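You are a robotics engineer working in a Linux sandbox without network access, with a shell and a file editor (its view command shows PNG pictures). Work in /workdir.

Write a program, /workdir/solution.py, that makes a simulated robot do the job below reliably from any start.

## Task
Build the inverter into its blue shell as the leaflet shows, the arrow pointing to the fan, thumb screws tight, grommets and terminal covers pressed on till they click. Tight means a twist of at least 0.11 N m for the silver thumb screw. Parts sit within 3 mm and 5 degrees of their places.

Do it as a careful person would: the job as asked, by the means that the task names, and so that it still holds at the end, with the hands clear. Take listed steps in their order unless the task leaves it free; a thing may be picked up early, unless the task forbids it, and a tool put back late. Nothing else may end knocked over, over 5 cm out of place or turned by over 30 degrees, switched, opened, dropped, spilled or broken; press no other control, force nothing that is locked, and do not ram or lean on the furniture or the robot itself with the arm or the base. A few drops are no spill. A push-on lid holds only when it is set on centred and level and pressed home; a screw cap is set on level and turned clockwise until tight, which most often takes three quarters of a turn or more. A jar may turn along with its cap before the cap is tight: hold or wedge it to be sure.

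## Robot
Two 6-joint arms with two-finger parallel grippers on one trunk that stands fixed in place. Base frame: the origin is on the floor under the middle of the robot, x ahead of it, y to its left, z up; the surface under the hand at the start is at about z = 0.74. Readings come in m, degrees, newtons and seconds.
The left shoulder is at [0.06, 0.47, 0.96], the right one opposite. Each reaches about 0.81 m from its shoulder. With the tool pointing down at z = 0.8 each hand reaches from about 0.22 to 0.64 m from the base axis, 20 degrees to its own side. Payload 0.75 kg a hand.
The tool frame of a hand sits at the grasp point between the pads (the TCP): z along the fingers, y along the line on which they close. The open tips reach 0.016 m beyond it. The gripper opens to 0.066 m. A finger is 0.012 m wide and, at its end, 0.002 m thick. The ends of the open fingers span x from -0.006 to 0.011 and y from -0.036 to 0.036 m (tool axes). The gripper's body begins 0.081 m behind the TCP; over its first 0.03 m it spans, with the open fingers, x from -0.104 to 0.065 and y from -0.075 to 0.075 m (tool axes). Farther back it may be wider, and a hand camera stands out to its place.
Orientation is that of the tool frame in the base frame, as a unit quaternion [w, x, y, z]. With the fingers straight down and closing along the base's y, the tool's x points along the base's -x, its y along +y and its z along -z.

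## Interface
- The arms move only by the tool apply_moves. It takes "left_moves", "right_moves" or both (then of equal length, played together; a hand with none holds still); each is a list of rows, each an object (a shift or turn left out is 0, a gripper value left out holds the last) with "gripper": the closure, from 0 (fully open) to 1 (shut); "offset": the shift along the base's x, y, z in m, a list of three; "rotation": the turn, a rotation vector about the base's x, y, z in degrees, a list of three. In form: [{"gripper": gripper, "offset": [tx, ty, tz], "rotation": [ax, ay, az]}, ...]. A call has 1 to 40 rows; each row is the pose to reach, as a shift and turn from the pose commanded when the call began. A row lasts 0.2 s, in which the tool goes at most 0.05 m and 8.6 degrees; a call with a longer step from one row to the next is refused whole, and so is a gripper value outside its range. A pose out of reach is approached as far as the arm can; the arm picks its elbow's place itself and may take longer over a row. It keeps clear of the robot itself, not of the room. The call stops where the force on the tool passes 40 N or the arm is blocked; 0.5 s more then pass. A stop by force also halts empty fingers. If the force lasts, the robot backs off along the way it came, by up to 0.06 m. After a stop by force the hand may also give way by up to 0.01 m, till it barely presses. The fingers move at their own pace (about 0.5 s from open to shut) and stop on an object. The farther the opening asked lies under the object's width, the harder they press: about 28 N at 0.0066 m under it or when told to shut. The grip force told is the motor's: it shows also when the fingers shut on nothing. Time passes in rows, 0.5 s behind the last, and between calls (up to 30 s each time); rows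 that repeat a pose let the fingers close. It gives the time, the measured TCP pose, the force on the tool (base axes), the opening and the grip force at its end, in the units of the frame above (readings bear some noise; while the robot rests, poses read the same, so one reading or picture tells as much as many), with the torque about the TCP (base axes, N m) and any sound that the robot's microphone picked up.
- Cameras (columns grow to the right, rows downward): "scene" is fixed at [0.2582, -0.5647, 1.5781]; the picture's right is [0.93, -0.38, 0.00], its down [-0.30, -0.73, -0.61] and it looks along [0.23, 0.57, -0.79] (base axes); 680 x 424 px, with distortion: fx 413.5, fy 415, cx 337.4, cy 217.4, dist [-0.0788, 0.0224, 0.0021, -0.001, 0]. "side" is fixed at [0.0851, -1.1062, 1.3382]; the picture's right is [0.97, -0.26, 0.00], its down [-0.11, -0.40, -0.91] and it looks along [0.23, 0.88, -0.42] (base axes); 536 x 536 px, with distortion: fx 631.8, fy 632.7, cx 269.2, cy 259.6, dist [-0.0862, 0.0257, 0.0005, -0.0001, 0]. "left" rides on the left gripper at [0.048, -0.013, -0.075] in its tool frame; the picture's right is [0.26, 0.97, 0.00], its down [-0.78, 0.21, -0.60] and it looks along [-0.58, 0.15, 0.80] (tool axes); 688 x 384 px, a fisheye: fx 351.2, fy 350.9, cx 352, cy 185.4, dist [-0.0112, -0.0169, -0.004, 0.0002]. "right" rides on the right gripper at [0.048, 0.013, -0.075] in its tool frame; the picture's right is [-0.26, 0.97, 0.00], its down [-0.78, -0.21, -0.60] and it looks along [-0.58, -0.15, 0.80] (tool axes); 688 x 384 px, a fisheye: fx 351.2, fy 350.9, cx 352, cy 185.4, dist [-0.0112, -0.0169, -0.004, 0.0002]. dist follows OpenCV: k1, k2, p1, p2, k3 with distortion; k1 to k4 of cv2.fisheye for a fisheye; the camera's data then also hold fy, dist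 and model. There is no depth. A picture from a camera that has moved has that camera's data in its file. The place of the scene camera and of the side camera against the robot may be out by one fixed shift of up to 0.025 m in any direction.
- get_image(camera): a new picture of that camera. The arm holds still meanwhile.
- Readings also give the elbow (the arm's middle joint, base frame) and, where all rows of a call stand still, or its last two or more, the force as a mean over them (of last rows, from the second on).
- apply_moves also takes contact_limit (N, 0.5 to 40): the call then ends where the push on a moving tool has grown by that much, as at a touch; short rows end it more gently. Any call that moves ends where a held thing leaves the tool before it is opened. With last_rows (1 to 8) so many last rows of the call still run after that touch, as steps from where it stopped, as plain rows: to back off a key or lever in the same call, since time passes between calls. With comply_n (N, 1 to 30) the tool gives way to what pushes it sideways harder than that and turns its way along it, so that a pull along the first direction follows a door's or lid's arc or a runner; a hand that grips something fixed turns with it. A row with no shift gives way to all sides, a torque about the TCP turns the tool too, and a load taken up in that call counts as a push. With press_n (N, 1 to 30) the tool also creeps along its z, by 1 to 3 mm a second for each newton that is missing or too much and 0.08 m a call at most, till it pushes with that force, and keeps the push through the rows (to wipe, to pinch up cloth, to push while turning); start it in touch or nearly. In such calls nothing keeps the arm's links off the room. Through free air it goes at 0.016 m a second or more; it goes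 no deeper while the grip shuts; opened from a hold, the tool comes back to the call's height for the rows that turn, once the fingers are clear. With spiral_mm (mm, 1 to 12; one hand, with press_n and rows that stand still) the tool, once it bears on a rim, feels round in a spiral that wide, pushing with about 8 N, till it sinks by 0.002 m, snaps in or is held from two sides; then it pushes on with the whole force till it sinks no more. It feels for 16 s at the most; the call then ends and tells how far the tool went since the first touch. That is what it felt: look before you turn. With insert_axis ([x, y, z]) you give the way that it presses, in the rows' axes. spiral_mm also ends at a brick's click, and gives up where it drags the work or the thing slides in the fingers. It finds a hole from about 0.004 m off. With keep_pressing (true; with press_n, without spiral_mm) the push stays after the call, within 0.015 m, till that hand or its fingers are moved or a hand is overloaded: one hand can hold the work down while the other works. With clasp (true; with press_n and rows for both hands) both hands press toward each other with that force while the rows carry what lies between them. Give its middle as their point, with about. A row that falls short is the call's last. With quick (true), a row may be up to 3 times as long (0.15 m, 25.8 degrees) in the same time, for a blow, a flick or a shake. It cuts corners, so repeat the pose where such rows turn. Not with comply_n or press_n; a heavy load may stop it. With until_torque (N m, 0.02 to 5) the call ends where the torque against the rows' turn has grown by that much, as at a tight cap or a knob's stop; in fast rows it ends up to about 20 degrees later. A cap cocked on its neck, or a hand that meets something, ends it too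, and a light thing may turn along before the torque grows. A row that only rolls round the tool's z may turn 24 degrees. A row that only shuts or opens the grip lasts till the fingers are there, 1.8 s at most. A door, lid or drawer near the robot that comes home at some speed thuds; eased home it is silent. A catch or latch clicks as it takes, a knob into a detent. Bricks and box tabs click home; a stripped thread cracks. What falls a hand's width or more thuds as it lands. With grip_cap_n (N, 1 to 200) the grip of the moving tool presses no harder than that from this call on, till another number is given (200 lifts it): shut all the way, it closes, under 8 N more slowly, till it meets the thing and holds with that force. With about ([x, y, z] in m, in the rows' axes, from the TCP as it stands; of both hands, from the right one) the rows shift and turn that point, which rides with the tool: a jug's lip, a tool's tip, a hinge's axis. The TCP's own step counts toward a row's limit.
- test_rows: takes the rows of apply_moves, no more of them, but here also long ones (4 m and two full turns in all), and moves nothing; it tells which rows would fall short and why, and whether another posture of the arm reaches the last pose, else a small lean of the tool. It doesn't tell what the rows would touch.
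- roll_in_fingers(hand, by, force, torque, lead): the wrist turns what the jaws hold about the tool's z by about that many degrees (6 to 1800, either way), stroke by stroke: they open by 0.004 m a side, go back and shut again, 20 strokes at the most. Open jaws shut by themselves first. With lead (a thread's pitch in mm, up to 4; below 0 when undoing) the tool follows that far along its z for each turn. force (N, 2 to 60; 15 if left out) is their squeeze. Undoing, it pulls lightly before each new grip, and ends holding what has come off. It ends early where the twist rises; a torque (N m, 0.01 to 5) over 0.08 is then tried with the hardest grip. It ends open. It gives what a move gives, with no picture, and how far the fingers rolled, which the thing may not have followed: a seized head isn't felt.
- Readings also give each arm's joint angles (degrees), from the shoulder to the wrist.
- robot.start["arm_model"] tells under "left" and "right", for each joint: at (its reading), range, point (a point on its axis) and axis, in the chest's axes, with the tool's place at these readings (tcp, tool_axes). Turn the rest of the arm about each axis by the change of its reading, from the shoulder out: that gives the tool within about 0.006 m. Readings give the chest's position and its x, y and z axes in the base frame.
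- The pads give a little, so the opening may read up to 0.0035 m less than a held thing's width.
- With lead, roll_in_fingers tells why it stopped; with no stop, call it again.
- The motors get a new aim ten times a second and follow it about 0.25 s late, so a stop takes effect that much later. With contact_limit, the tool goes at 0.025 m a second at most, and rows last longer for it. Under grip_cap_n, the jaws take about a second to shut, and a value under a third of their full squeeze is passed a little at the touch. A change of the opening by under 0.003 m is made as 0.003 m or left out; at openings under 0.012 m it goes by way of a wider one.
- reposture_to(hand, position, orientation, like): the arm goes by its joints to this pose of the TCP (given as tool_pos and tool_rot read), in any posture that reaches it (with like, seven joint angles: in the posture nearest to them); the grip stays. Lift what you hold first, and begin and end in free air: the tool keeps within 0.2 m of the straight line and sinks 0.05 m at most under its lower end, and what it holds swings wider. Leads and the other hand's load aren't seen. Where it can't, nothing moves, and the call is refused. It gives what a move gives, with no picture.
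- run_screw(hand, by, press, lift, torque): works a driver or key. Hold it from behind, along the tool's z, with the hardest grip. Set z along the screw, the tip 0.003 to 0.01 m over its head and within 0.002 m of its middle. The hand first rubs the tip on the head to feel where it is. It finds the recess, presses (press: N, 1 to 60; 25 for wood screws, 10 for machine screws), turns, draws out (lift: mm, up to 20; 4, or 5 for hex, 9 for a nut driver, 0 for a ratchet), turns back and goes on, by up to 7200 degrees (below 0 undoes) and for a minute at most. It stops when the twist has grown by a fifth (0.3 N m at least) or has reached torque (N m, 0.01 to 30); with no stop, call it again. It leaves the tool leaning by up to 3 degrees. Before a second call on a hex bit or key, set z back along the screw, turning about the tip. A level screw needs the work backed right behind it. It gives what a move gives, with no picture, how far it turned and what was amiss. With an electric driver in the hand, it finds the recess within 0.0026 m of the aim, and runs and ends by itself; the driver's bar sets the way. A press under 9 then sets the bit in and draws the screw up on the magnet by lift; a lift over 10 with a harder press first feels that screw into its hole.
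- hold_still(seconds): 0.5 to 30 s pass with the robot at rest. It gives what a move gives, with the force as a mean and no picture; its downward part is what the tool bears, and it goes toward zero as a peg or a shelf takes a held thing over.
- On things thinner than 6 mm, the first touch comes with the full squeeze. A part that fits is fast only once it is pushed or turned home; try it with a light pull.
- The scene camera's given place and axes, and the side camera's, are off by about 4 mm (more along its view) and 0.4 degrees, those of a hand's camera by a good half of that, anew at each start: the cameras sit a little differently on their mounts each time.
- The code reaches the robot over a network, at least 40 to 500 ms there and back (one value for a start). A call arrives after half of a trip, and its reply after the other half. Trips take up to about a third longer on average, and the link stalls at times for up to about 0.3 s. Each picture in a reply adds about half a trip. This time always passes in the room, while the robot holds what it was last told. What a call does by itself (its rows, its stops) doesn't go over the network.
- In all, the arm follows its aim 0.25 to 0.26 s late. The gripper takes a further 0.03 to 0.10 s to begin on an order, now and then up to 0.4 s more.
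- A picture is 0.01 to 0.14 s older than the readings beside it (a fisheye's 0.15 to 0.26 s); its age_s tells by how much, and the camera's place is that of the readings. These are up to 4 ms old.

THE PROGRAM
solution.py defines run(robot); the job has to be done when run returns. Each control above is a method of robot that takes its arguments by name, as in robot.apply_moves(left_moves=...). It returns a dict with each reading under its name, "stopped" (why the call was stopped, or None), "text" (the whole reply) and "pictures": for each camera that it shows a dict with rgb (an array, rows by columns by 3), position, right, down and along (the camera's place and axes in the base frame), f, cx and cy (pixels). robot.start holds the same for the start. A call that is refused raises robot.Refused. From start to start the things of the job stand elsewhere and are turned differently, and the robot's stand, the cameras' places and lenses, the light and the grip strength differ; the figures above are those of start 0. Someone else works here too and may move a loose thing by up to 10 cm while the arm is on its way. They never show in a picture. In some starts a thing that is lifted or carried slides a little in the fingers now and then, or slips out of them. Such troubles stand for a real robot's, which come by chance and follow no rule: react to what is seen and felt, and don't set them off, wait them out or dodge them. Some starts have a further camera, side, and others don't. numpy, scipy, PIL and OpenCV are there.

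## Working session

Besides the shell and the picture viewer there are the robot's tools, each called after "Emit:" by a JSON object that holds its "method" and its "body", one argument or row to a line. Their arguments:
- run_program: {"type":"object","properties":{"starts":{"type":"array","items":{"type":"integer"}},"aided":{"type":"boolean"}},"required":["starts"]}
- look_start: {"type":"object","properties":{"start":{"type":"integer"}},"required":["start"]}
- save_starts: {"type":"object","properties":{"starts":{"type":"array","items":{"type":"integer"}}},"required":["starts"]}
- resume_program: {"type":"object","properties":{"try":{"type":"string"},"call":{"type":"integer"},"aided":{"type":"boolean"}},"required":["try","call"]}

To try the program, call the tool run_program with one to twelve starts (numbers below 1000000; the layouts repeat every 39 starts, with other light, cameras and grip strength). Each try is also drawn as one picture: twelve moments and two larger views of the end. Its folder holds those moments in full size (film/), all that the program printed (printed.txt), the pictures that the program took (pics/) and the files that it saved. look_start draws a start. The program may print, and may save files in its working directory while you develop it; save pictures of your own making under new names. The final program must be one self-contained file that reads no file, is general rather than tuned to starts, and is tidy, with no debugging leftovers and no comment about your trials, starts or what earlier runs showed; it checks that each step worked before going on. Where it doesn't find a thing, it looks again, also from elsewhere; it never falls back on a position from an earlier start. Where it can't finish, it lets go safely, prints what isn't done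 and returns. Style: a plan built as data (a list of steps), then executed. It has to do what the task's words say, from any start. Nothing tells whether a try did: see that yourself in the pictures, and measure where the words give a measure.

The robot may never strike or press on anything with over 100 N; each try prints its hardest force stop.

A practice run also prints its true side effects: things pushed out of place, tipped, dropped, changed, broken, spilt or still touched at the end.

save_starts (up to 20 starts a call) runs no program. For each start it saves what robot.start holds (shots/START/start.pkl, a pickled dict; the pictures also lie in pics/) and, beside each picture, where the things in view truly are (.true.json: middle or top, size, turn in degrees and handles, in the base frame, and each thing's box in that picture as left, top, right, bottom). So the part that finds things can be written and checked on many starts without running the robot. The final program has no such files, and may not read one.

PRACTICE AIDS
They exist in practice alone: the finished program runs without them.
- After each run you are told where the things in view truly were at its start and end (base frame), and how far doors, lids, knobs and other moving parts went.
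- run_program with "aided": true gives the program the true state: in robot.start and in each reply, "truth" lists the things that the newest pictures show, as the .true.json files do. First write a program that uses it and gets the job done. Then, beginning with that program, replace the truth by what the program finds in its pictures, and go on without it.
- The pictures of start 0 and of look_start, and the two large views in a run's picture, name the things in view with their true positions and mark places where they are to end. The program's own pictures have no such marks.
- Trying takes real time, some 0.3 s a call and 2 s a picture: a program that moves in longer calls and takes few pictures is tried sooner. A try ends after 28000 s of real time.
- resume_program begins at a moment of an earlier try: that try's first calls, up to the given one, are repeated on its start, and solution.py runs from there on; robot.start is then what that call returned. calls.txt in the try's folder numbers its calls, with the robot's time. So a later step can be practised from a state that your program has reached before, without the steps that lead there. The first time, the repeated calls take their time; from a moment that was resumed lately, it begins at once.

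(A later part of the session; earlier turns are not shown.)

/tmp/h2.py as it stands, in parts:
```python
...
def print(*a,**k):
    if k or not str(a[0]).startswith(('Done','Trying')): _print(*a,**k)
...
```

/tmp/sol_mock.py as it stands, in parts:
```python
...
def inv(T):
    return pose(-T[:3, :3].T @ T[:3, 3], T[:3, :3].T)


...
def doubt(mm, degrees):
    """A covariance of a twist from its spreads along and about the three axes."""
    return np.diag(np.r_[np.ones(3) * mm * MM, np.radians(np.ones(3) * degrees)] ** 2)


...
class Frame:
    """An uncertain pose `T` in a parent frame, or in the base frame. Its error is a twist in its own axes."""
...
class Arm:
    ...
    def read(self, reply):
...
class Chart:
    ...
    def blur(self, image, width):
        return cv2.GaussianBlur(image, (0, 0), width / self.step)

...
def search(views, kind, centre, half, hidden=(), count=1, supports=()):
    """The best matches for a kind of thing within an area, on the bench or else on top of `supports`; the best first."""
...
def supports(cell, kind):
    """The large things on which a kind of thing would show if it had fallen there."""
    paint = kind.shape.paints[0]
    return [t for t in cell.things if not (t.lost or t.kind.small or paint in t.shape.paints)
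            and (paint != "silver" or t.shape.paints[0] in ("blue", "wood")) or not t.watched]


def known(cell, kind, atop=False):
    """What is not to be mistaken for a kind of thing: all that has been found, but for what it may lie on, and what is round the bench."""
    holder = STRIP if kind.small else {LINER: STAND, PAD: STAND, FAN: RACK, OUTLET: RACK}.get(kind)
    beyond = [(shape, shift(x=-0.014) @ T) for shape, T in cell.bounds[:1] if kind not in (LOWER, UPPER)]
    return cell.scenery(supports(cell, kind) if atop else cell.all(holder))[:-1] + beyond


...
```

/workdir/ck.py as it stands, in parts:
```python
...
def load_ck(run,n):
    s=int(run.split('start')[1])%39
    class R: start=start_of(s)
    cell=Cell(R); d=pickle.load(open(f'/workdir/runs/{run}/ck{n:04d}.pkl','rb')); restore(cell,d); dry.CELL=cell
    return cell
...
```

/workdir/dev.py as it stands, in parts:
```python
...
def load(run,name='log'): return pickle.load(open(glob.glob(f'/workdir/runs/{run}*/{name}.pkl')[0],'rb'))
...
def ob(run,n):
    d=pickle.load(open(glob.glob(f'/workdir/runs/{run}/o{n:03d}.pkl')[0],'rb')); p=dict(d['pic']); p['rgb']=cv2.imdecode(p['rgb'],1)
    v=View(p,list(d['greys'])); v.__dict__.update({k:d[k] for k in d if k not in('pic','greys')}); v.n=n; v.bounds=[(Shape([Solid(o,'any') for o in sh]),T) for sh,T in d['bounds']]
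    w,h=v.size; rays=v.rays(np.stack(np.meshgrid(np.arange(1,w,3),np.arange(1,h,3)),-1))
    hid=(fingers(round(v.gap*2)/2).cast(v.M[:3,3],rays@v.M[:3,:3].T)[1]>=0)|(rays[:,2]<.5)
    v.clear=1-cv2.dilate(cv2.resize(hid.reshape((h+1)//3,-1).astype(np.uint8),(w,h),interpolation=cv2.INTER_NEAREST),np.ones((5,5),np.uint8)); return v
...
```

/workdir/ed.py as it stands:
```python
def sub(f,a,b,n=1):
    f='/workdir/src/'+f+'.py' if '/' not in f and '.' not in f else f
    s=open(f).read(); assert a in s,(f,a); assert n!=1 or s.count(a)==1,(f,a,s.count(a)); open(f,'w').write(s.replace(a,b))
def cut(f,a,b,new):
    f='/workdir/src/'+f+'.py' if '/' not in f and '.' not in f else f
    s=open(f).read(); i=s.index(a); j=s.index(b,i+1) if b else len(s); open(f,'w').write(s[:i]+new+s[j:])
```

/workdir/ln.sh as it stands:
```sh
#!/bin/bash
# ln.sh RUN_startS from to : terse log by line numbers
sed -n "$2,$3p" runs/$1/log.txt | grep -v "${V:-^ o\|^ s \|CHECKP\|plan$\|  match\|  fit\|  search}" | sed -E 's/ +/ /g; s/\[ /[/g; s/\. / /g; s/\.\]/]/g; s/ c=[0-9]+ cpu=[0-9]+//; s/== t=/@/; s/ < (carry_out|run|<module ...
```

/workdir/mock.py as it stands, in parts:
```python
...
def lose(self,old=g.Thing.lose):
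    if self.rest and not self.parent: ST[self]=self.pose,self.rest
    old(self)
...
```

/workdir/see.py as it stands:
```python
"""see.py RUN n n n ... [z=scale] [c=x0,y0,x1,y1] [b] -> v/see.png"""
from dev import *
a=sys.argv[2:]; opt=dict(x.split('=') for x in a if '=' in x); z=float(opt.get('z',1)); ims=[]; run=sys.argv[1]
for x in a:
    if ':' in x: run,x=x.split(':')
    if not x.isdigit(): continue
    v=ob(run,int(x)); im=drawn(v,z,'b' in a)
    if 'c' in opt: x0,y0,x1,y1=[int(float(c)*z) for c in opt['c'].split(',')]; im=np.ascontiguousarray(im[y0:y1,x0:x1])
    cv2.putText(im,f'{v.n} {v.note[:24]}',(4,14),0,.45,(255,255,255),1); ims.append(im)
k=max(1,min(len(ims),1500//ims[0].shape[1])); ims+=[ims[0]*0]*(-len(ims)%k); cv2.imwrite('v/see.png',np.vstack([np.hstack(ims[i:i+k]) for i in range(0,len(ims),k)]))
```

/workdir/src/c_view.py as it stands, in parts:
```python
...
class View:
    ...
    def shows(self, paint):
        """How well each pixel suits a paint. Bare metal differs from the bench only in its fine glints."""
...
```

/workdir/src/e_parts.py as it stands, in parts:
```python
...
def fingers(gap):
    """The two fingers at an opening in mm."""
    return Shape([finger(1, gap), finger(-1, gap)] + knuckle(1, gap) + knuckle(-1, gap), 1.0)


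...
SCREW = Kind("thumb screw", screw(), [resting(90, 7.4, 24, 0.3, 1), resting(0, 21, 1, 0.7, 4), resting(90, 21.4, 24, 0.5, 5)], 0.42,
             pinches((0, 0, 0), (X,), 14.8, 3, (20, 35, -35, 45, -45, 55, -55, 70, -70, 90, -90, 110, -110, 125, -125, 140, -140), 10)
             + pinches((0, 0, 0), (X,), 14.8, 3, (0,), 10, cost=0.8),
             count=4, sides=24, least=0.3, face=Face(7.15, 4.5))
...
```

```bash
cd /workdir && W=200 ./ln.sh 044_start43 270 335 | cut -c1-170; W=200 ./ln.sh 044_start70 285 345 | cut -c1-170
```

```text
 sunk True [-0.1 0.3 5.5 0.2 0 -0.1] F [-1.4 0.1 -3 ] gap 13.7
 press 25 5/7:5.2 10/12:4.7 14/14:4.2 16/22:2.5 9/12:2.6 -3/10:3.5 False
@790 poke gro2
 !! 810.5 heard: snap
 press 60 8/12:2.7 11/16:2.4 16/16:1.9 18/20:1.6 20/21:1.0 6/8:0.9 -1/8:1.3 True
 result gro2 True [-0.3 -0.3 0.1 0.3 -0.4 0 ] TO[0.9 -0.2 1.8] y28 t4
STEP grommet 820
@820 take liner[525 395 760] y90 t1 left tilt 0 w 0.8 q [7.4 43.1 79.5 2.5 56.5 98.8]
 shut 0.0 [-0.6 -1.1 -0.6 -0.4 0.2 0 ] liner[525 395 760] y-90 t1 true[525 395 758] y-90 t0
 inhand 0.0 [0.4 0 -0.7 1 0.3 -0.3]
@844 bring liner to seat [457.4 142.8 743.4] q [40.2 44.8 78.5 5.6 60.2 -50.2]
 entered 0.008 [1.6 2.2 4.2 0.8 -0.2 -0.4] F [0.9 -0.3 -2.1] gap 0.0
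 rub 1 from -1.9 [1.9 1.2 -8 0.3 -0.4 -0.3] F [1.6 -0.8 2.5] gap 0.0
 result liner True [-1.2 0.7 4.8 6 1.3 0.6] TO[-0.1 3 0.5] y0 t6
STEP liner 895
@895 take low[437 149 770] y88 t0 left tilt 15 w 3 q [47.9 44.1 80.7 -9.1 66.1 -37 ]
 TROUBLE ('the fingers did not shut on the lower shell as they should',) @ close_in < pick < shift_part < stand_case
 located low[437 139 770] y89 t0 -> low[435 149 770] y88 t0 true[439 146 776] y89 t6
@920 take low[435 149 770] y88 t0 left tilt 0 w 3 q [42.8 36.6 93.6 2.4 49.2 132.2]
 TROUBLE ('the fingers did not shut on the lower shell as they should',) @ close_in < pick < shift_part < stand_case
 located low[436 149 770] y88 t0 -> low[436 149 770] y88 t0 true[439 146 776] y89 t6
@955 take low[436 149 770] y88 t0 left tilt 15 w 3 q [41.3 57.1 54.5 -9.5 78.3 -45.4]
 TROUBLE ('the fingers did not shut on the lower shell as they should',) @ close_in < pick < shift_part < stand_case
 located low[436 149 770] y88 t0 -> low[435 149 770] y88 t0 true[438 146 776] y89 t6
@990 take low[435 149 770] y88 t0 left tilt -15 w 3 q [40.7 55.5 57 -9.4 77.1 133.9]
 shut 0.0 [-0.1 0.1 0.5 0.1 0.1 -0.1] liner[480 290 759] y89 t0 true[475 295 758] y-90 t0
 inhand 0.0 [0 0.2 -2 1.4 0.1 0.2]
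@774 bring liner to seat [438.5 60.8 743.3] q [47.2 52.1 63.6 2.2 70.7 122.8]
 entered 0.008 [0.6 0.5 6.9 1 0.2 0.1] F [-3.4 2.3 -0.1] gap 0.0
 rub 1 from -2.2 [1.2 1.1 -7.6 0.3 -0.4 -0.3] F [-1.9 3.5 3.7] gap 0.0
 result liner False [0 0 0 0 0 0] TO[-0.5 1.9 0.5] y0 t6
 TROUBLE ('the liner is not to be seen in its place',) @ confirm < check_liner
 located low[438 61 770] y74 t0 -> low[407 71 770] y75 t0 true[409 77 776] y75 t6
@824 seek liner
@828 inspect liner [409.4 71.9 744.1] 0.0021
 -> liner[409 73 752] y74 t4 true[407 77 752] y-105 t6
 sought liner[409 73 752] y74 t4 true[407 77 752] y-105 t6
@831 take scr3[386 224 748] y2 t92 left tilt -90 w 14.8 q [38.1 33.1 103.8 -1.7 46.2 -46.6]
 shut 13.6 [0.1 0 -0.2 0 -0.2 -0.3] scr3[386 224 748] y2 t92 true[381 227 747] y92 t90
 inhand 13.6 [0.1 0.3 0.3 0 0 0 ]
@854 bring scr3 to bench [295 195 747.4] q [49.1 26.2 117.7 -0.1 38 -38.6]
 entered 0.0 [-0.1 -0.8 -0.3 0 0.3 0.2] F [-1.4 1.2 -1 ] gap 13.6
 sunk True [-0.1 -0.9 -0.2 -0.1 0.2 0.1] F [-1.4 1.2 -1 ] gap 13.6
@871 seek scr3
@874 inspect thumb screw [292.3 200 747.4] -0.0
 -> scr3[292 201 747] y-1 t90 true[289 203 747] y-179 t90
 sought scr3[292 201 747] y-1 t90 true[289 203 747] y-179 t90
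 TROUBLE ('there is no way to bring the liner',) @ fetch
 located low[414 68 770] y74 t0 -> low[407 70 770] y76 t0 true[409 76 776] y76 t6
```

```bash
cd /workdir && W=220 ./ln.sh 044_start73 1345 1400 | cut -c1-170; W=200 ./ln.sh 044_start54 185 262 | cut -c1-150; cat v/dry_all.txt
```

```text
@3808 bring blk to seat [400.3 76.7 785.1] q [66 51.6 66.6 -36.6 37.6 -121.2]
@3818 take low[527 118 776] y30 t0 left tilt -42 w 41.6 q [44.8 54.4 58.2 -43.8 65.4 98.2]
 shut 41.5 [-0.3 0.3 -0.3 -0.1 -0.2 0.1] low[527 118 776] y30 t0 true[523 117 769] y30 t0
 entered 0.017 [0.4 1.7 14.5 1.5 -1.2 -1.9] F [0.2 0.9 0.1] gap 18.0
 sunk True [0.4 1.5 14.6 1.4 -1.1 -1.9] F [0.2 0.9 0.1] gap 18.0
 press 25 17/17:13.6 34/36:13.0 18/20:13.3 10/13:13.3 False
@3868 poke blk
@3876 take low[527 118 776] y30 t0 left tilt -42 w 41.6 q [44.8 54.5 58 -43.7 65.5 98 ]
 shut 41.5 [-0.5 -0.2 -0.1 -0.4 0 -0.3] low[528 117 776] y29 t0 true[524 117 769] y29 t0
 TROUBLE ('the black cover is not where it was',) @ sight < poke < press_home
 located low[528 117 776] y29 t0 -> low[529 116 776] y29 t0 true[525 116 769] y29 t0
@3908 seek blk
@3913 inspect black cover [413.2 52.9 749.4] -0.0
 TROUBLE ('there is no place to look from',) @ look_at < inspect < find < seek < find_lost
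 -> blk lost true[408 51 749] y-72 t90
@3913 inspect black cover [282.5 212.7 749.4] -0.0
 -> blk lost true[408 51 749] y-72 t90
@3922 inspect black cover [282.7 192.2 749.4] -0.0
 -> blk lost true[408 51 749] y-72 t90
@3934 inspect black cover [411.4 52 749.4] -0.0
 TROUBLE ('there is no place to look from',) @ look_at < inspect < find < seek < find_lost
 -> blk lost true[408 51 749] y-72 t90
@435 bring gro1 to seat [327.4 75.6 753 ] q [54.4 41.1 86.7 3.3 52.7 69.8]
 touch [0.2 -0.7 -1.8] gro1[325 83 764] y105 t0 true[325 74 787] y9 t3
 entered 0.0084 [1 -0.3 6.2 0.7 -0.9 0.6] F [0.9 -3.1 -1.9] gap 13.4
 sunk True [0.7 -0.1 5.9 -0.1 0.2 -0.1] F [-0.8 1.9 0.1] gap 13.4
 press 25 4/4:5.7 10/10:3.6 16/17:2.2 22/22:1.6 13/14:1.7 0/9:2.5 False
@473 poke gro1
 TROUBLE ('the grommet is not where it was',) @ sight < poke < press_home
 located low[400 28 770] y104 t0 -> low[400 28 770] y104 t0 true[400 27 769] y104 t0
@487 seek gro1
@491 inspect grommet [271.1 42.3 748.6] 0.0
 -> gro1 lost true[232 -7 749] y-72 t0
@499 inspect grommet [322.8 79.9 757.5] 0.0089
 -> gro1[324 81 754] y0 t6 true[323 80 754] y3 t5
 sought gro1[324 81 754] y0 t6 true[323 80 754] y3 t5
@515 take gro3[233 -6 748] y0 t0 left tilt 0 w 15 q [70.3 44.9 79 0.4 55.3 -107.3]
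 shut 13.0 [-0.1 0.6 0 -0.2 -0.2 0 ] gro3[234 -6 749] y-90 t0 true[232 -7 749] y-72 t0
 inhand 13.0 [0 0.2 -0.8 0.4 -0.1 0 ]
@535 bring gro3 to seat [443.3 110.5 753.3] q [43.1 48.3 72.3 1.1 59.2 -121.2]
 touch [0 0.1 0.2] gro3[441 117 766] y-76 t0 true[441 110 781] y-58 t3
 entered 0.0084 [-0.5 -0.7 7.5 -0.8 0.8 0.6] F [-1.5 1.6 -2 ] gap 13.4
 rub 2 from 7.5 [-0.3 -0.2 5.2 0 0.2 -0.4] F [-5 3.7 4.5] gap 13.4
 sunk True [-0.3 -0.5 5.2 0.1 0.2 -0.4] F [-5 3.7 4.5] gap 13.4
 press 25 6/10:5.2 9/10:4.5 12/12:4.3 16/18:3.5 10/17:3.6 -3/7:4.2 False
@591 poke gro3
 !! 616.2 heard: snap
 press 60 4/13:4.2 11/13:4.0 15/20:3.5 18/22:3.3 21/21:2.9 23/24:1.9 27/27:1.0 14/14:1.2 1/10:5.1 True
 result gro3 True [-0.2 -0.6 -0.1 0.5 -0.2 0 ] TO[-0.4 -0.1 1.8] y14 t5
 located low[400 29 770] y105 t0 -> low[400 30 770] y105 t0 true[399 29 769] y105 t0
@628 take gro1[325 83 756] y0 t8 left tilt 0 w 15 q [59.5 38.9 90 -8.7 52.4 -97.6]
 shut 13.4 [-0.1 0.7 -0.4 0 0.1 -0.1] gro1[323 82 754] y-75 t7 true[322 81 754] y4 t4
 inhand 13.4 [-0.1 0.3 -0.2 -0.3 0 0 ]
@647 bring gro1 to seat [323.1 81.9 753 ] q [56.5 38.6 91.5 -0.2 48.9 -106 ]
 TROUBLE ('the case is not where it was',) @ approach < push_on
@649 put back gro1 [0 0.1 -0.5 -0.6 0.1 0 ]
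```

```bash
cd /workdir && for d in runs/044_*; do echo $(basename $d) $(grep "FINAL" $d/log.txt | sed -E 's/FINAL //; s/TRUEOFF//; s/ +/ /g; s/ y-?[0-9]+ / /; s/\[ /[/' | grep "gro\|scr\|blk" | tr '\n' ' ') | cut -c1-260; done; cat v/dry_all.txt; wc -l v/a.txt
```

```text
044_start43
044_start49 blk [0.9 -0.1 0.6] t88 gro1 [-0. 0. 2.8] t0 gro2 [-0. 1. 1.8] t0 scr0 [-0. 0.5 1.6] t0 scr1 [-0. 0.5 1.6] t0 scr2 [-0. 0.5 1.6] t0 scr3 [-0. 0.5 1.6] t0
044_start54
044_start56 gro0 [-0.1 0.2 2.8] t0 gro1 [-0.9 0.8 1.8] t0 gro2 [-0. 0.8 1.8] t0 gro3 [0.1 0.2 1.8] t0 scr1 [-0.6 0.7 1.6] t0 scr2 [-0.7 0.3 1.6] t0 scr3 [-0.3 0.7 1.6] t0
044_start60 blk [0.6 -0.1 1.6] t88 gro0 [-0.3 0.9 1.8] t0 gro1 [-0. 0.3 1.8] t0 gro2 [0.2 0.7 1.8] t0 gro3 [-0.5 0.3 1.8] t0 scr0 [-0.1 0.2 1.6] t0 scr1 [-0.6 1. 1.6] t0 scr2 [-0.8 0.9 1.6] t0 scr3 [0. 0.3 1.6] t0
044_start62 blk [1.4 -1.3 1.6] t88 gro0 [0.3 -0.9 1.8] t0 gro1 [0.2 0.7 0.8] t0 gro2 [-0.2 -0.7 0.8] t0 gro3 [-0.3 0.9 1.8] t0 scr0 [0.2 0.7 1.6] t0 scr2 [0.8 -0.9 1.6] t0 scr3 [-0.3 -0.8 1.6] t0
044_start66 blk [0.3 -1.4 1.6] t88 gro0 [0.4 0.2 1.8] t0 gro1 [0.6 0.1 1.8] t0 gro2 [-0.4 -0.2 1.8] t0 gro3 [-0.5 0.9 1.8] t0 scr0 [0.6 1.2 1.6] t0 scr1 [-0.4 -0.2 1.6] t0 scr2 [-0.1 -0.1 1.6] t0 scr3 [-0.7 1.3 1.6] t0
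044_start68
044_start70 blk [1.4 -1. 1.6] t88 gro0 [-0.4 -0.2 0.8] t0 gro1 [0.1 0.9 1.8] t0 gro2 [0.2 0.1 1.8] t0 gro3 [0.4 0.2 1.8] t0 scr0 [-0.2 -0.9 1.6] t0 scr1 [0.2 0.9 1.6] t0 scr2 [0.4 1.1 1.6] t0 scr3 [0.9 -0.4 1.6] t0
044_start73 gro0 [0.4 0.3 0.8] t0 gro1 [-0.7 0.1 1.8] t0 gro2 [-0.4 -0.3 1.8] t0 gro3 [-0.2 0.4 1.8] t0 scr0 [-0. 0.3 1.6] t0 scr1 [-0.3 0.4 1.6] t0 scr2 [-0.5 0.1 1.6] t0 scr3 [0. -0.3 1.6] t0
044_start75 blk [1.4 -0.4 1.6] t88 gro0 [-0.1 -0.2 1.8] t0 gro1 [0.1 0.2 1.8] t0 gro2 [0.1 -0.5 1.8] t0 gro3 [-0.1 0.5 1.8] t0 scr0 [-0. 0.4 1.6] t0 scr1 [-0.6 0. 1.6] t0 scr2 [-0.8 -0.3 1.6] t0 scr3 [0. -0.4 1.6] t0
044_start76 blk [0.4 0.1 0.6] t90 gro0 [0.2 0.1 1.8] t0 gro1 [0.5 0.3 1.8] t0 gro2 [-0.2 -0.1 1.8] t0 gro3 [0.4 -0.1 1.8] t0 scr0 [0.7 0.1 1.6] t0 scr1 [-0. -0.4 1.6] t0 scr2 [0.2 0.1 1.6] t0 scr3 [0. 0.4 1.6] t0
4 v/a.txt
```

```bash
cd /workdir; W=200 ./ln.sh 044_start62 405 440 | cut -c1-150; grep -n "surveyed" runs/044_start62/log.txt | cut -c1-700; grep -n "inspect thermal" -A6 runs/044_start62/log.txt | head -20 | cut -c1-150
```

```text
 entered 0.023 [0.8 0.4 20 0 -0.1 0 ] F [-4 5.8 -4.2] gap 43.4
 sunk True [-0.5 0 9.5 0 0 -0.2] F [-0.6 0.1 -3.5] gap 43.4
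 entered 0.003 [0.2 0.1 2.3 0.4 -0.2 0.2] F [-6 10.6 -3.8] gap 43.4
 rub 2 from 1.3 [-0.7 -0.6 0.1 -0.3 0 -0.1] F [5.8 -11.1 8.6] gap 43.4
 sunk True [-0.7 -0.3 0 -0.3 0.1 -0.1] F [5.8 -11.1 8.6] gap 43.4
 result board True [-0.8 -0.5 0.6 -0.4 0 -0.1] TO[0 0 0.3] y0 t0
STEP circuit board 1293
 TROUBLE ('there is no way to bring the thermal pad',) @ fetch
 located low[395 5 770] y88 t0 -> low[395 5 770] y87 t0 true[393 5 769] y88 t0
@1307 slide to [0.4 0 ] 105 3
@1307 take low[395 5 770] y87 t0 left tilt 0 w 3 q [54.4 45 75.5 2.8 60.5 -39.5]
 shut 2.7 [-1 0 0.3 0 0 0 ] low[395 5 770] y87 t0 true[393 5 769] y88 t0
 located low[396 -43 770] y105 t0 -> low[394 -35 770] y105 t0 true[392 -34 769] y105 t0
 slid low[394 -35 770] y105 t0 true[392 -34 769] y105 t0
 TROUBLE ('there is no way to bring the thermal pad',) @ fetch
96:== t=184 c=68 cpu=26 surveyed low[459.   4. 770.] y93 t0 up[ 325. -321.  761.] y73 t0 liner[428. 244. 758.] y90 t0 board[291. 321. 764.] y94 t0 fan[ 471. -249.  772.] y180 t3 out[ 471. -319.  771.] y0 t1 rack[ 471. -292.  748.] y180 t0 stand[464. 244. 748.] y-90 t0 strip[262. -30. 747.] y90 t0 pad[536. 248. 742.] y-89 t3 red[ 554. -150.  749.] y0 t0 blk[ 629. -400.  750.] y0 t0 gro0[328.  97. 749.] y0 t0 gro1[566. 172. 747.] y-0 t0 gro2[ 344. -121.  749.] y0 t0 gro3[232.  32. 749.] y-0 t0 scr0[ 476. -425.  747.] y153 t90 scr1[277. 156. 747.] y-167 t90 scr2[321. -46. 747.] y-39 t90 scr3[336.  18. 747.] y162 t90
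36:== t=81 c=39 cpu=18 inspect thermal pad [537.6 247.1 741.5] 0.0
37- o19 l board:0.58/2.9 liner:0.83/2.0 stand:0.60/1.8 | 
38- o20 l low:0.75/2.0 liner:0.55/0.9 stand:0.70/1.0 | 
39-  match thermal pad 0.84
40-  fit [0.74] []
41-  -> pad[541. 250. 752.] y-92 t12 true[534. 249. 744.] y-88.0 t168
42-  search red cover 0.72/671@0.554,-0.150
```

```bash
cd /workdir && W=200 ./ln.sh 044_start68 525 625 | cut -c1-150
```

```text
 -> pad lost true[405 357 742] y-29 t0
@1364 inspect thermal pad [401.3 360.8 751 ] 0.0
 -> pad[402 358 751] y148 t18 true[405 357 742] y-29 t0
 sought pad[402 358 751] y148 t18 true[405 357 742] y-29 t0
@1370 take pad[402 358 751] y148 t18 left tilt 15 w 20 q [11.7 32.8 105.5 15.5 55.7 -32.7]
 TROUBLE ('the fingers did not shut on the thermal pad as they should',) @ close_in < pick < fetch
 located low[490 101 770] y105 t0 -> low[490 101 770] y105 t0 true[488 95 769] y104 t0
@1391 take pad[403 362 742] y-28 t11 left tilt 15 w 60 q [20.6 24.9 120.3 -5.3 32.1 -92.2]
 TROUBLE ('the thermal pad lies otherwise than it seemed',) @ close_in < pick < fetch
 located low[490 101 770] y105 t0 -> low[490 101 770] y105 t0 true[488 95 769] y104 t0
@1412 take pad[403 361 740] y-28 t9 left tilt 15 w 60 q [13.9 26.5 117.7 11.2 36.1 68.1]
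 shut 58.8 [0.1 0.5 0.5 0 0.2 -0.4] pad[403 362 741] y152 t1 true[405 357 742] y-29 t0
 inhand 58.8 [0 -0.6 -1.4 -3.1 0 0.3]
@1435 bring pad to seat [467.2 71.2 796.5] q [51.5 47.1 66 -18.5 59.3 -104.8]
 entered 0.0 [1.8 0.8 0.9 -1.4 -0.3 -0.3] F [-1.4 1.5 0.1] gap 58.8
 sunk True [1.6 1.2 0.8 -1.7 -0.4 -0.2] F [-1.4 1.5 0.1] gap 58.8
 result pad True [4.2 2.4 0.3 0 0 -0.4] TO[-5.4 -3.4 1.8] y0 t0
 TROUBLE ('the thermal pad does not sit right',) @ check_fit
 located low[490 101 770] y105 t0 -> low[490 101 770] y105 t0 true[488 95 769] y104 t0
@1471 take pad[471 68 797] y-75 t0 left tilt -15 w 20 q [42.1 45.2 68.7 11.2 52.6 -38.2]
 TROUBLE ('the fingers did not shut on the thermal pad as they should',) @ close_in < pick < fetch
 located low[490 101 770] y105 t0 -> low[490 101 770] y105 t0 true[490 95 769] y105 t0
@1502 take pad[470 67 797] y-75 t0 left tilt 30 w 20 q [38.5 39 85.7 32.4 33.5 120.8]
 TROUBLE ('the fingers did not shut on the thermal pad as they should',) @ close_in < pick < fetch
 located low[491 101 770] y106 t0 -> low[491 101 770] y106 t0 true[490 95 769] y105 t0
@1537 take pad[469 67 797] y105 t0 left tilt -30 w 20 q [39.1 39.4 84.1 30.6 34.3 -56.7]
 shut 19.0 [-0.7 -0.4 0.3 0.3 0.5 0 ] pad[469 66 797] y-75 t2 true[467 62 797] y104 t0
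 inhand 19.0 [-0.2 0 -0.6 -0.2 -1.4 0.4]
@1560 bring pad to seat [468.8 71.2 796.5] q [39 39.1 84.2 29.3 35 -56.2]
 entered 0.0 [2.1 0.2 -0.3 0.3 -0.4 0.7] F [6.8 -4.3 2 ] gap 19.0
 sunk True [3.1 0 0 0.4 0.9 1 ] F [6.8 -4.3 2 ] gap 19.0
 result pad True [1.2 -1.7 0 0.2 0 0.2] TO[-2 0.4 1.8] y0 t0
STEP thermal pad 1588
@1588 take fan[250 -332 769] y-89 t19 right tilt 30 w 16.6 q [42.7 28.8 118.1 -8.9 70.1 -40.9]
 TROUBLE ('the fan end is not where it was',) @ sight < close_in < pick < fetch
```

```bash
cd /workdir && W=200 ./ln.sh 044_start62 660 680 | cut -c1-150; echo ...;  W=200 ./ln.sh 044_start62 850 975 | cut -c1-150
```

```text
 head [-0.9 0.2 1.2] TO[0.4 0.9 1.6] y1 t0
 !! 2064.3 stopped in row 13 (right hand): the torque grew by the amount asked
 TROUBLE ('the right hand was stopped in row 13 (right hand): the torque grew by the amount asked',) @ play < wind < tighten
 wind 280 True got 224 gap 13.3 moved [1.1 -1.1 -0.6]
 head [-0.7 0.1 1 ] TO[-0.2 0.1 1.6] y-41 t0
 !! 2130.4 fingers rolled: 25.0 | strokes: 1 | stopped: the grip shut on nothing
 bears False
 TROUBLE ('the fingers did not shut on ',) @ take_head < tighten
 located low[452 -65 776] y97 t0 -> low[451 -41 776] y95 t0 true[449 -41 769] y95 t0
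 head [-0.3 -0.2 0.4] TO[-0.1 0.5 1.6] y-39 t0
...
 entered 0.0 [0.5 0.4 -0.6 0.1 0.2 0.7] F [-1.6 0.6 -1.4] gap 13.4
 sunk True [0.5 0.4 -0.7 0 0.2 0.8] F [-1.6 0.6 -1.4] gap 13.4
@2897 seek scr1
@2900 inspect thumb screw [542.1 411.9 747.4] -0.0
 -> scr1[542 413 747] y7 t90 true[538 413 747] y7 t90
 sought scr1[542 413 747] y7 t90 true[538 413 747] y7 t90
@2903 take scr1[542 413 747] y7 t90 left tilt 45 w 14.8 q [21.6 58.8 63.3 -35.2 86.6 129.7]
 shut 13.2 [0.1 0 0.3 0 0 0 ] scr1[545 406 747] y-177 t90 true[538 413 747] y7 t90
 inhand 13.2 [-0.3 0.9 -1.8 -0.2 -0.2 -0.1]
@2923 bring scr1 to seat [435.7 64.4 808.6] q [62 51.7 65.4 -44.5 74.7 -70.7]
 touch [0.1 0.6 -1.6] scr1[434 69 822] y-61 t0 true[435 66 827] y-165 t3
 TROUBLE ('the hole for  is not to be seen',) @ aim < work_in < stand_screw
@2948 put back scr1 [-0.1 1.7 -4.3 -0.1 -0.2 0 ]
@2948 bring scr1 to bench [400 125 747.4] q [28.6 58.4 63.5 40.8 86.9 -135.7]
 entered 0.0 [0.4 0 -0.5 0.1 -0.2 0.1] F [2.5 -1.4 -1.4] gap 13.2
 sunk True [0.4 0 -0.5 0.1 -0.2 0.1] F [2.5 -1.4 -1.4] gap 13.2
@2973 seek scr1
@2977 inspect thumb screw [392.1 120.1 747.4] -0.0
 -> scr1[395 121 747] y123 t90 true[392 121 747] y123 t90
 sought scr1[395 121 747] y123 t90 true[392 121 747] y123 t90
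 located low[422 -39 776] y104 t0 -> low[422 -39 776] y104 t0 true[419 -39 769] y104 t0
@2992 take scr1[395 121 747] y123 t90 left tilt 45 w 14.8 q [28.4 57 67.1 42.7 83.6 -134.7]
 shut 13.3 [0.2 0.4 0.7 0.2 0.1 -0.2] scr1[395 121 747] y-57 t90 true[392 121 747] y123 t90
 inhand 13.3 [0.1 0 -1.1 0.1 0.2 0 ]
@3021 bring scr1 to seat [434.8 68.2 808.5] q [61.2 42.8 83.3 -52.4 57.2 -72.9]
 touch [0 0 -0] scr1[433 75 820] y-76 t0 true[434 70 830] y179 t0
 bore [0.6 -0.8] expected [0.2 -0.4] a12 d129
 aim [0.3 -0.2] inhand [0.1 0.1 -1.4 0 0.1 0 ] scr1[441 71 822] y-76 t1 true[438 72 823] y179 t1
 entered 0.0087 [-1.6 0.1 6.7 -0.7 0.5 1.2] F [-0.2 0.8 -0.4] gap 13.3
 rub 1 from 6.7 [-0.7 1.2 6.6 0.5 0.5 -0.3] F [-1.7 4.8 4.7] gap 13.3
 rub 1.5 from 6.6 [-0.6 1.4 6.5 0.4 0.5 -0.4] F [-2.3 5.5 8.3] gap 13.3
 rub 2 from 6.5 [-0.4 1.4 6.3 0.7 0.5 -0.5] F [-0.3 1.3 7.6] gap 13.3
 sunk True [0.1 1.4 6.2 0.3 0.2 -0.2] F [-0.3 0.3 -0.6] gap 13.3
 TROUBLE (' is not in its hole',) @ tighten
 located low[422 -39 776] y104 t0 -> low[422 -39 776] y104 t0 true[419 -39 769] y104 t0
@3111 seek scr1
@3125 inspect thumb screw [412.3 82.2 747.4] -0.0
 TROUBLE ('there is no place to look from',) @ look_at < inspect < find < seek < find_lost
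 -> scr1 lost true[359 50 803] y169 t0
@3212 inspect thumb screw [695.5 473.2 747.4] -0.0
 -> scr1 lost true[359 50 803] y169 t0
@3228 inspect thumb screw [749.7 467.5 747.4] -0.0
 -> scr1 lost true[359 50 803] y169 t0
 sought scr1 lost true[359 50 803] y169 t0
 TROUBLE (' is nowhere to be seen',) @ find_lost
```

```bash
cd /workdir && cat > /tmp/scr.py <<'EOF'
import glob,re,sys
for D in sorted(glob.glob('runs/%s_*'%sys.argv[1])):
    L=open(D+'/log.txt').read()
    if 'STEP upper' not in L: continue
    L=L[L.index('STEP upper'):]; out=[]; row=None
    for l in L.split('\n'):
        l=re.sub(r' +',' ',l).replace('[ ','[')
        if re.search(r'bring scr\d to seat',l): row=''; n=0
        elif row is None: continue
        elif m:=re.search(r'entered \S+ \[(.*?)\]',l): row+=' e'+m[1].split()[2]
        elif l.startswith(' rub'): row+='r'
        elif m:=re.search(r'sunk (\w)\w+ \[(.*?)\]',l): row+=m[1]+m[2].split()[2]
        elif m:=re.search(r'head \[.*TRUEOFF\[(.*?)\]',l): out.append(row+' >'+m[1].split()[2]); row=None
        elif 'TROUBLE' in l and 'torque' not in l and 'no place' not in l: out.append(row+' !'+l[12:45]); row=None
    print(D[5:],' |'.join(out))
EOF
python /tmp/scr.py '04[04]' | cut -c1-260; python see.py 044_start62 $(grep -n "not in its hole" -B3 runs/044_start62/log.txt | grep -o " o[0-9]*" | tr -d ' o' | tail -1) >/dev/null; ls runs/044_start62/film | tail -3
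```

```text
040_start12  e6.3T3.9 >5.6 | e7.3T4.1 >5.6 | e6.7T4. >5.6 | e7.rT3.9 >5.6
040_start14  e5.5T3.9 >5.6 | e7.3T4. >5.6
040_start21  e6.9rT3.9 >5.6 | e6.2T3.9 >5.6 | e7.2T4.3 >5.6 | e6.5rT4.1 >5.6
040_start25  e6.8T4.2 >5.6 | e6.5T4.2 >5.6 | e7.4T4. >5.6 | e6.2T4. >5.6
040_start3  e5.8T4. >5.6 | e6.5T5. >5.6 | e6.6T4.1 >5.6 | e5.7T3.9 >5.6
040_start33  e7.7T4.8 >5.6 | e9.8rT3.9 >5.6 | e7.1rT4.1 >5.6 | e4.1T4.1 >5.6
040_start37  !he hole for the thumb screw is no | !he hole for the thumb screw is no | !he thumb screw meets nothing wher | !he thumb screw meets nothing wher | !he hole for the thumb screw is no | !he hole for the thumb screw is no
040_start7  e5.3rT5.3 !he thumb screw is not in its hole | e7.1T4.1 >5.6 | e7.8T3.9 >5.6
044_start49  e7.6rT3.5 >5.6 | e7.5T3.9 >5.6 | e9.6rT3.8 >5.6 | e5.1T4.1 >5.6
044_start56  e8.4T4.7 >5.6 | e5.5T4. >5.6 | e4.2T4.2 !he fingers did not shut on the th
044_start60  e4.T4. >5.6 | e6.2T4.2 >5.6 | e4.1T4. >5.6 | e9.9rrrF10.5 e8.2rrT5.9 >5.6
044_start62  e7.rT3.9 >5.6 | e6.8rT3.8 >5.6 | e8.8rT4. >5.6 | !he hole for the thumb screw is no | e6.7rrrT6.2 !he thumb screw is not in its hole
044_start66  e4.3T4.3 >5.6 | e6.3T4.1 >5.6 | e5.5T4.1 >5.6 | e6.5T3.9 >5.6
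044_start68  e7.rrT3.7 >5.6 | e7.2rT3.7 >5.6 | e3.7T3.7 >5.6 | e5.7T4.3 >5.6
044_start70  e3.8T3.8 >5.6 | e5.T5. >5.6 | e7.2T4.4 >5.6 | !he thumb screw meets nothing wher | e9.4rrT3.6 >5.6
044_start73  e6.5T4.1 >5.6 | e5.8T3.4 >5.6 | e6.9rT4.1 >5.6 | e7.7T4. >5.6
044_start75  e6.8T3.8 >5.6 | e7.5T4. >5.6 | e5.3T4.4 >5.6 | e4.7T4.7 >5.6
044_start76  e6.9T4.1 >5.6 | e4.1T4.1 >5.6 | e5.3T4. >5.6 | e6.9T4. >5.6
09_3229s.png
10_3578s.png
11_3864s.png
```

View /workdir/v/see.png

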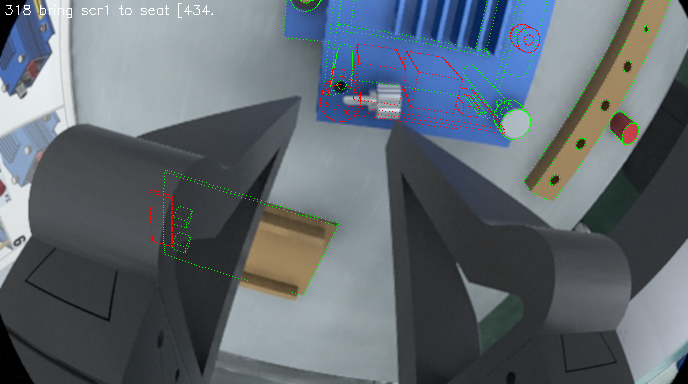

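```bash
cd /workdir && sed -n 924,945p runs/044_start62/log.txt | cut -c1-200; cat ck.py; grep -n "def shows" -A32 src/c_view.py; grep -n "PAINTS = " -A22 src/c_view.py
```

```text
   TROUBLE ('the thumb screw is not in its hole',) @ tighten < carry_out < run < <module> < _run_code < _run_module_as_main
 o319 l low:0.94/1.5 strip:0.99/1.9 scr0:0.97/1.4 gro2:0.89/1.8 | gro0:0.51(45) gro1:0.32(38)
  located low[422. -39. 776.] y104 t0 -> low[422. -39. 776.] y104 t0 true[419. -39. 769.] y104.0 t0
== t=3111 c=1321 cpu=244 seek scr1
 o320 l low:0.85/0.8 strip:1.00/1.0 stand:0.97/1.4 red:0.98/1.2 scr0:1.00/1.0 gro1:0.89/1.0 gro3:0.75/1.0 | 
  search thumb screw 
  search thumb screw 0.11/20@0.416,0.062
 o321 l low:0.71/1.3 strip:0.96/1.0 stand:0.98/0.7 out:0.30/1.0 gro1:0.82/1.1 | 
  search thumb screw 
  search thumb screw 0.07/18@0.416,0.062
 o322 l low:0.60/1.6 strip:0.93/0.5 stand:0.87/0.5 scr0:1.00/0.6 | out:0.27(146) pad:0.39(109) gro1:0.42(99)
  search thumb screw 0.28/52@0.419,0.082 0.04/4@0.463,0.059
== t=3125 c=1327 cpu=246 inspect thumb screw [412.3  82.2 747.4] -0.0
   TROUBLE ('there is no place to look from',) @ look_at < inspect < find < seek < find_lost < carry_out
  -> scr1 lost true[359.  50. 803.] y169.0 t0
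  search thumb screw 0.08/33@0.416,0.062
 o323 l low:0.57/1.0 stand:0.64/1.0 out:0.38/0.2 scr0:0.64/0.4 gro3:0.80/0.8 | 
  search thumb screw 
  search thumb screw 0.07/32@0.416,0.062
 o324 l stand:0.52/1.8 | 
 o325 l strip:0.94/0.4 stand:0.99/0.4 | 
 o326 l low:0.56/1.6 strip:0.99/1.3 stand:0.43/1.1 red:1.00/1.1 scr0:1.00/1.5 gro3:0.85/1.5 | out:0.25(110)
"""offline restore of a run's checkpoint: cell=load_ck('040_start21',1624)"""
from dry import *
import dev,dry
_src=open('/workdir/exp/hook.py').read(); _a=_src.index('def _names'); _b=_src.index('def checkpoint'); _c=_src.index('def restore'); _d=_src.index("@around(None,'stand_case')")
COUNT=[0]; CALLS={}
exec(_src[_a:_b]+_src[_c:_d])
def load_ck(run,n):
    s=int(run.split('start')[1])%39
    class R: start=start_of(s)
    cell=Cell(R); d=pickle.load(open(f'/workdir/runs/{run}/ck{n:04d}.pkl','rb')); restore(cell,d); dry.CELL=cell
    return cell
def remaining(cell): return [st for st in PLAN if free_seats(cell,st)]
def go(cell,steps=None):
    LOG.clear(); PICS.clear(); snap(cell,'start'); st=Stances(cell); steps=steps or remaining(cell); t0=time.time()
    try:
        while steps:
            step=steps[0]; stand_case(cell,st,steps)
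            try: leg=fetch(cell,step)
            except NoWay:
                LOG.append('NOWAY'); st.barred.append((step,cell.one(LOWER).pose))
                if len(st.barred)>4: raise
                continue
            T=leg.site.host.pose@leg.place; q=leg.arm.joints_for(T@leg.grasp.T)
            LOG.append(f"{step.kind.name[:3] if not step.kind is SCREW else 'scr'}{leg.arm.side[0].upper()}{slant(leg.grasp) or ''}:{eff(leg,leg.pick):.1f},{eff(leg,T):.1f}(sh{q[1]:.0f} el{q[2]:.0f})")
            th=leg.thing; th.put(leg.site.host,leg.place,doubt(1,1)); th.rest=None; th.seat=leg.site.seat
            if not free_seats(cell,step): steps.pop(0)
    except Trouble as e: LOG.append('TROUBLE '+str(e))
    print(f'{time.time()-t0:.0f}s',' '.join(LOG),flush=True)
    snap(cell,'end'); P=PICS[:11]+PICS[11:][-1:]; P+=[P[0]*0]*(-len(P)%4); cv2.imwrite('v/ck.png',np.vstack([np.hstack(P[i:i+4]) for i in range(0,len(P),4)]))
if __name__=='__main__':
    for a in sys.argv[1:]:
        r,n=a.split(':'); print(a,end=' '); go(load_ck(r if '_' in r else '040_start'+r,int(n)))
84:    def shows(self, paint):
85-        """How well each pixel suits a paint. Bare metal differs from the bench only in its fine glints."""
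86-        if paint not in self.paints:
87-            like = likeness(paint, self.colour)
88-            if paint == "silver":
89-                fine = cv2.GaussianBlur(self.light, (0, 0), 0.6)
90-                glints = cv2.GaussianBlur(np.abs(fine - cv2.GaussianBlur(fine, (0, 0), 1.6)), (0, 0), 1.2)
91-                apart = cv2.erode(np.uint8(cv2.GaussianBlur(like * (self.light > -1.05), (0, 0), 1.5) > 0.6) * self.clear, np.ones((7, 7)))
92-                like = cv2.morphologyEx(np.clip(glints / np.median(glints) / 1.3 - 1.35, 0, 1) * apart, cv2.MORPH_CLOSE, np.ones((5, 5)))
93-            if paint == "pale":  # in an overexposed spot, the hue is lost
94-                like = np.maximum(like, (self.rgb.max(axis=2) > 247) * likeness("white", self.colour / 1.15))
95-            self.paints[paint] = np.uint8(255 * like)
96-        return self.paints[paint]
97-
98-
99-# Each paint: its hue (degrees) and how far that may be off, its range of saturation, its range of brightness.
100-PAINTS = {
101-    "blue": (221, 12, (0.42, 1.0), (0.12, 9.0)),
102-    "yellow": (52, 13, (0.35, 1.0), (0.55, 9.0)),
103-    "brass": (42, 12, (0.2, 1.0), (0.15, 9.0)),
104-    "wood": (30, 8, (0.32, 1.0), (0.15, 9.0)),
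105-    "red": (356, 12, (0.50, 1.0), (0.30, 9.0)),
106-    "pink": (342, 14, (0.17, 0.62), (0.65, 9.0)),
107-    "green": (140, 32, (0.28, 1.0), (0.10, 9.0)),
108-    "pale": (66, 26, (0.08, 0.30), (0.75, 9.0)),
109-    "silver": (0, 180, (0.0, 0.30), (0.15, 9.0)),
110-    "white": (0, 180, (0.0, 0.20), (1.05, 9.0)),
111-    "copper": (26, 8, (0.40, 1.0), (0.3, 9.0)),
112-    "black": (0, 180, (0.0, 0.42), (0.0, 0.52)),
113-    "bench": (0, 180, (0.0, 0.11), (0.5, 1.45)),
114-    "paper": (0, 180, (0.0, 0.22), (1.3, 9.0)),
115-    "any": (0, 180, (0.0, 1.0), (0.0, 9.0)),
116-}
100:PAINTS = {
101-    "blue": (221, 12, (0.42, 1.0), (0.12, 9.0)),
102-    "yellow": (52, 13, (0.35, 1.0), (0.55, 9.0)),
103-    "brass": (42, 12, (0.2, 1.0), (0.15, 9.0)),
104-    "wood": (30, 8, (0.32, 1.0), (0.15, 9.0)),
105-    "red": (356, 12, (0.50, 1.0), (0.30, 9.0)),
106-    "pink": (342, 14, (0.17, 0.62), (0.65, 9.0)),
107-    "green": (140, 32, (0.28, 1.0), (0.10, 9.0)),
108-    "pale": (66, 26, (0.08, 0.30), (0.75, 9.0)),
109-    "silver": (0, 180, (0.0, 0.30), (0.15, 9.0)),
110-    "white": (0, 180, (0.0, 0.20), (1.05, 9.0)),
111-    "copper": (26, 8, (0.40, 1.0), (0.3, 9.0)),
112-    "black": (0, 180, (0.0, 0.42), (0.0, 0.52)),
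113-    "bench": (0, 180, (0.0, 0.11), (0.5, 1.45)),
114-    "paper": (0, 180, (0.0, 0.22), (1.3, 9.0)),
115-    "any": (0, 180, (0.0, 1.0), (0.0, 9.0)),
116-}
117-
118-
119-def likeness(paint, colour):
120-    """How well colours (last axis) suit a paint, from 0 to 1."""
121-    hue, spread, saturation, brightness = PAINTS[paint]
122-    h, s, v = np.moveaxis(cv2.cvtColor(np.ascontiguousarray(colour, np.float32), cv2.COLOR_RGB2HSV), -1, 0)
```

```bash
cd /workdir && cat > st2.py <<'EOF'
"""cell + views as they were at an observation: cell,views=at_obs('044_start62',[320,321])"""
from ck import *
def at_obs(run,ns):
    V=[ob(run,n) for n in ns]; cks=sorted(glob.glob(f'/workdir/runs/{run}/ck*.pkl'))
    f=[c for c in cks if pickle.load(open(c,'rb'))['time']<=V[-1].time][-1]; cell=load_ck(run,int(f[-8:-4]))
    for t,(n,T) in zip(cell.things,V[-1].things):
        if T[2,3]<0: t.lose()
        elif t.parent is None: t.T=T
        else: t.T=inv(t.parent.pose)@T
    for v in V:
        a=cell.arms[v.side=='right']; v.arm=a; v.fingers=fingers(round(v.gap*2)/2); v.frame=Frame(cell.belief,None,v.T,doubt(1.5,.5))
    return cell,V
EOF
cat > /tmp/e3.py <<'EOF'
from ed import *
sub('src/c_view.py','''        """How well each pixel suits a paint. Bare metal differs from the bench only in its fine glints."""''',
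'''        """How well each pixel suits a paint. Bare metal differs from the bench only in its fine glints; amid blue, it is plain to see."""''')
sub('src/c_view.py','''                like = cv2.morphologyEx(np.clip(glints / np.median(glints) / 1.3 - 1.35, 0, 1) * apart, cv2.MORPH_CLOSE, np.ones((5, 5)))
''','''                glints = cv2.morphologyEx(np.clip(glints / np.median(glints) / 1.3 - 1.35, 0, 1) * apart, cv2.MORPH_CLOSE, np.ones((5, 5)))
                like = np.maximum(glints, like * (cv2.blur(self.shows("blue"), (61, 61)) > 135))
''')
EOF
cat > /tmp/t1.py <<'EOF'
from st2 import *
cell,V=at_obs('044_start62',[318,320,321,322])
for vs in (V[:1],V[1:2],V[1:3],V[1:]):
    below=[(t.shape,t.pose) for t in supports(cell,SCREW)]
    print([(round(m.score,2),m.T[:3,3].round(3),m.level) for m in search(vs,replace(SCREW,rests=SCREW.rests[:1]),(.43,.06),.13,known(cell,SCREW,True),1,below)])
cv2.imwrite('v/a.png',np.vstack([np.hstack([v.rgb[:,:,::-1],cv2.cvtColor(v.shows('silver'),cv2.COLOR_GRAY2BGR)]) for v in V[1:3]]))
EOF
PYTHONPATH=$PYTHONPATH:. python /tmp/t1.py; PYTHONPATH=$PYTHONPATH:. python /tmp/e3.py;  PYTHONPATH=$PYTHONPATH:. python /tmp/t1.py
```

```text
[(np.float32(0.24), array([0.41, 0.07, 0.81]), np.float64(0.0617))]
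[(np.float32(0.1), array([0.42, 0.06, 0.81]), np.float64(0.0617))]
[(np.float32(0.06), array([0.42, 0.06, 0.81]), np.float64(0.0617))]
[(np.float32(0.07), array([0.42, 0.06, 0.81]), np.float64(0.0617))]
[(np.float32(0.64), array([0.42, 0.06, 0.81]), np.float64(0.0617))]
[(np.float32(0.86), array([0.42, 0.07, 0.81]), np.float64(0.0617))]
[(np.float32(0.72), array([0.42, 0.07, 0.81]), np.float64(0.0617))]
[(np.float32(0.75), array([0.42, 0.07, 0.81]), np.float64(0.0617))]
```

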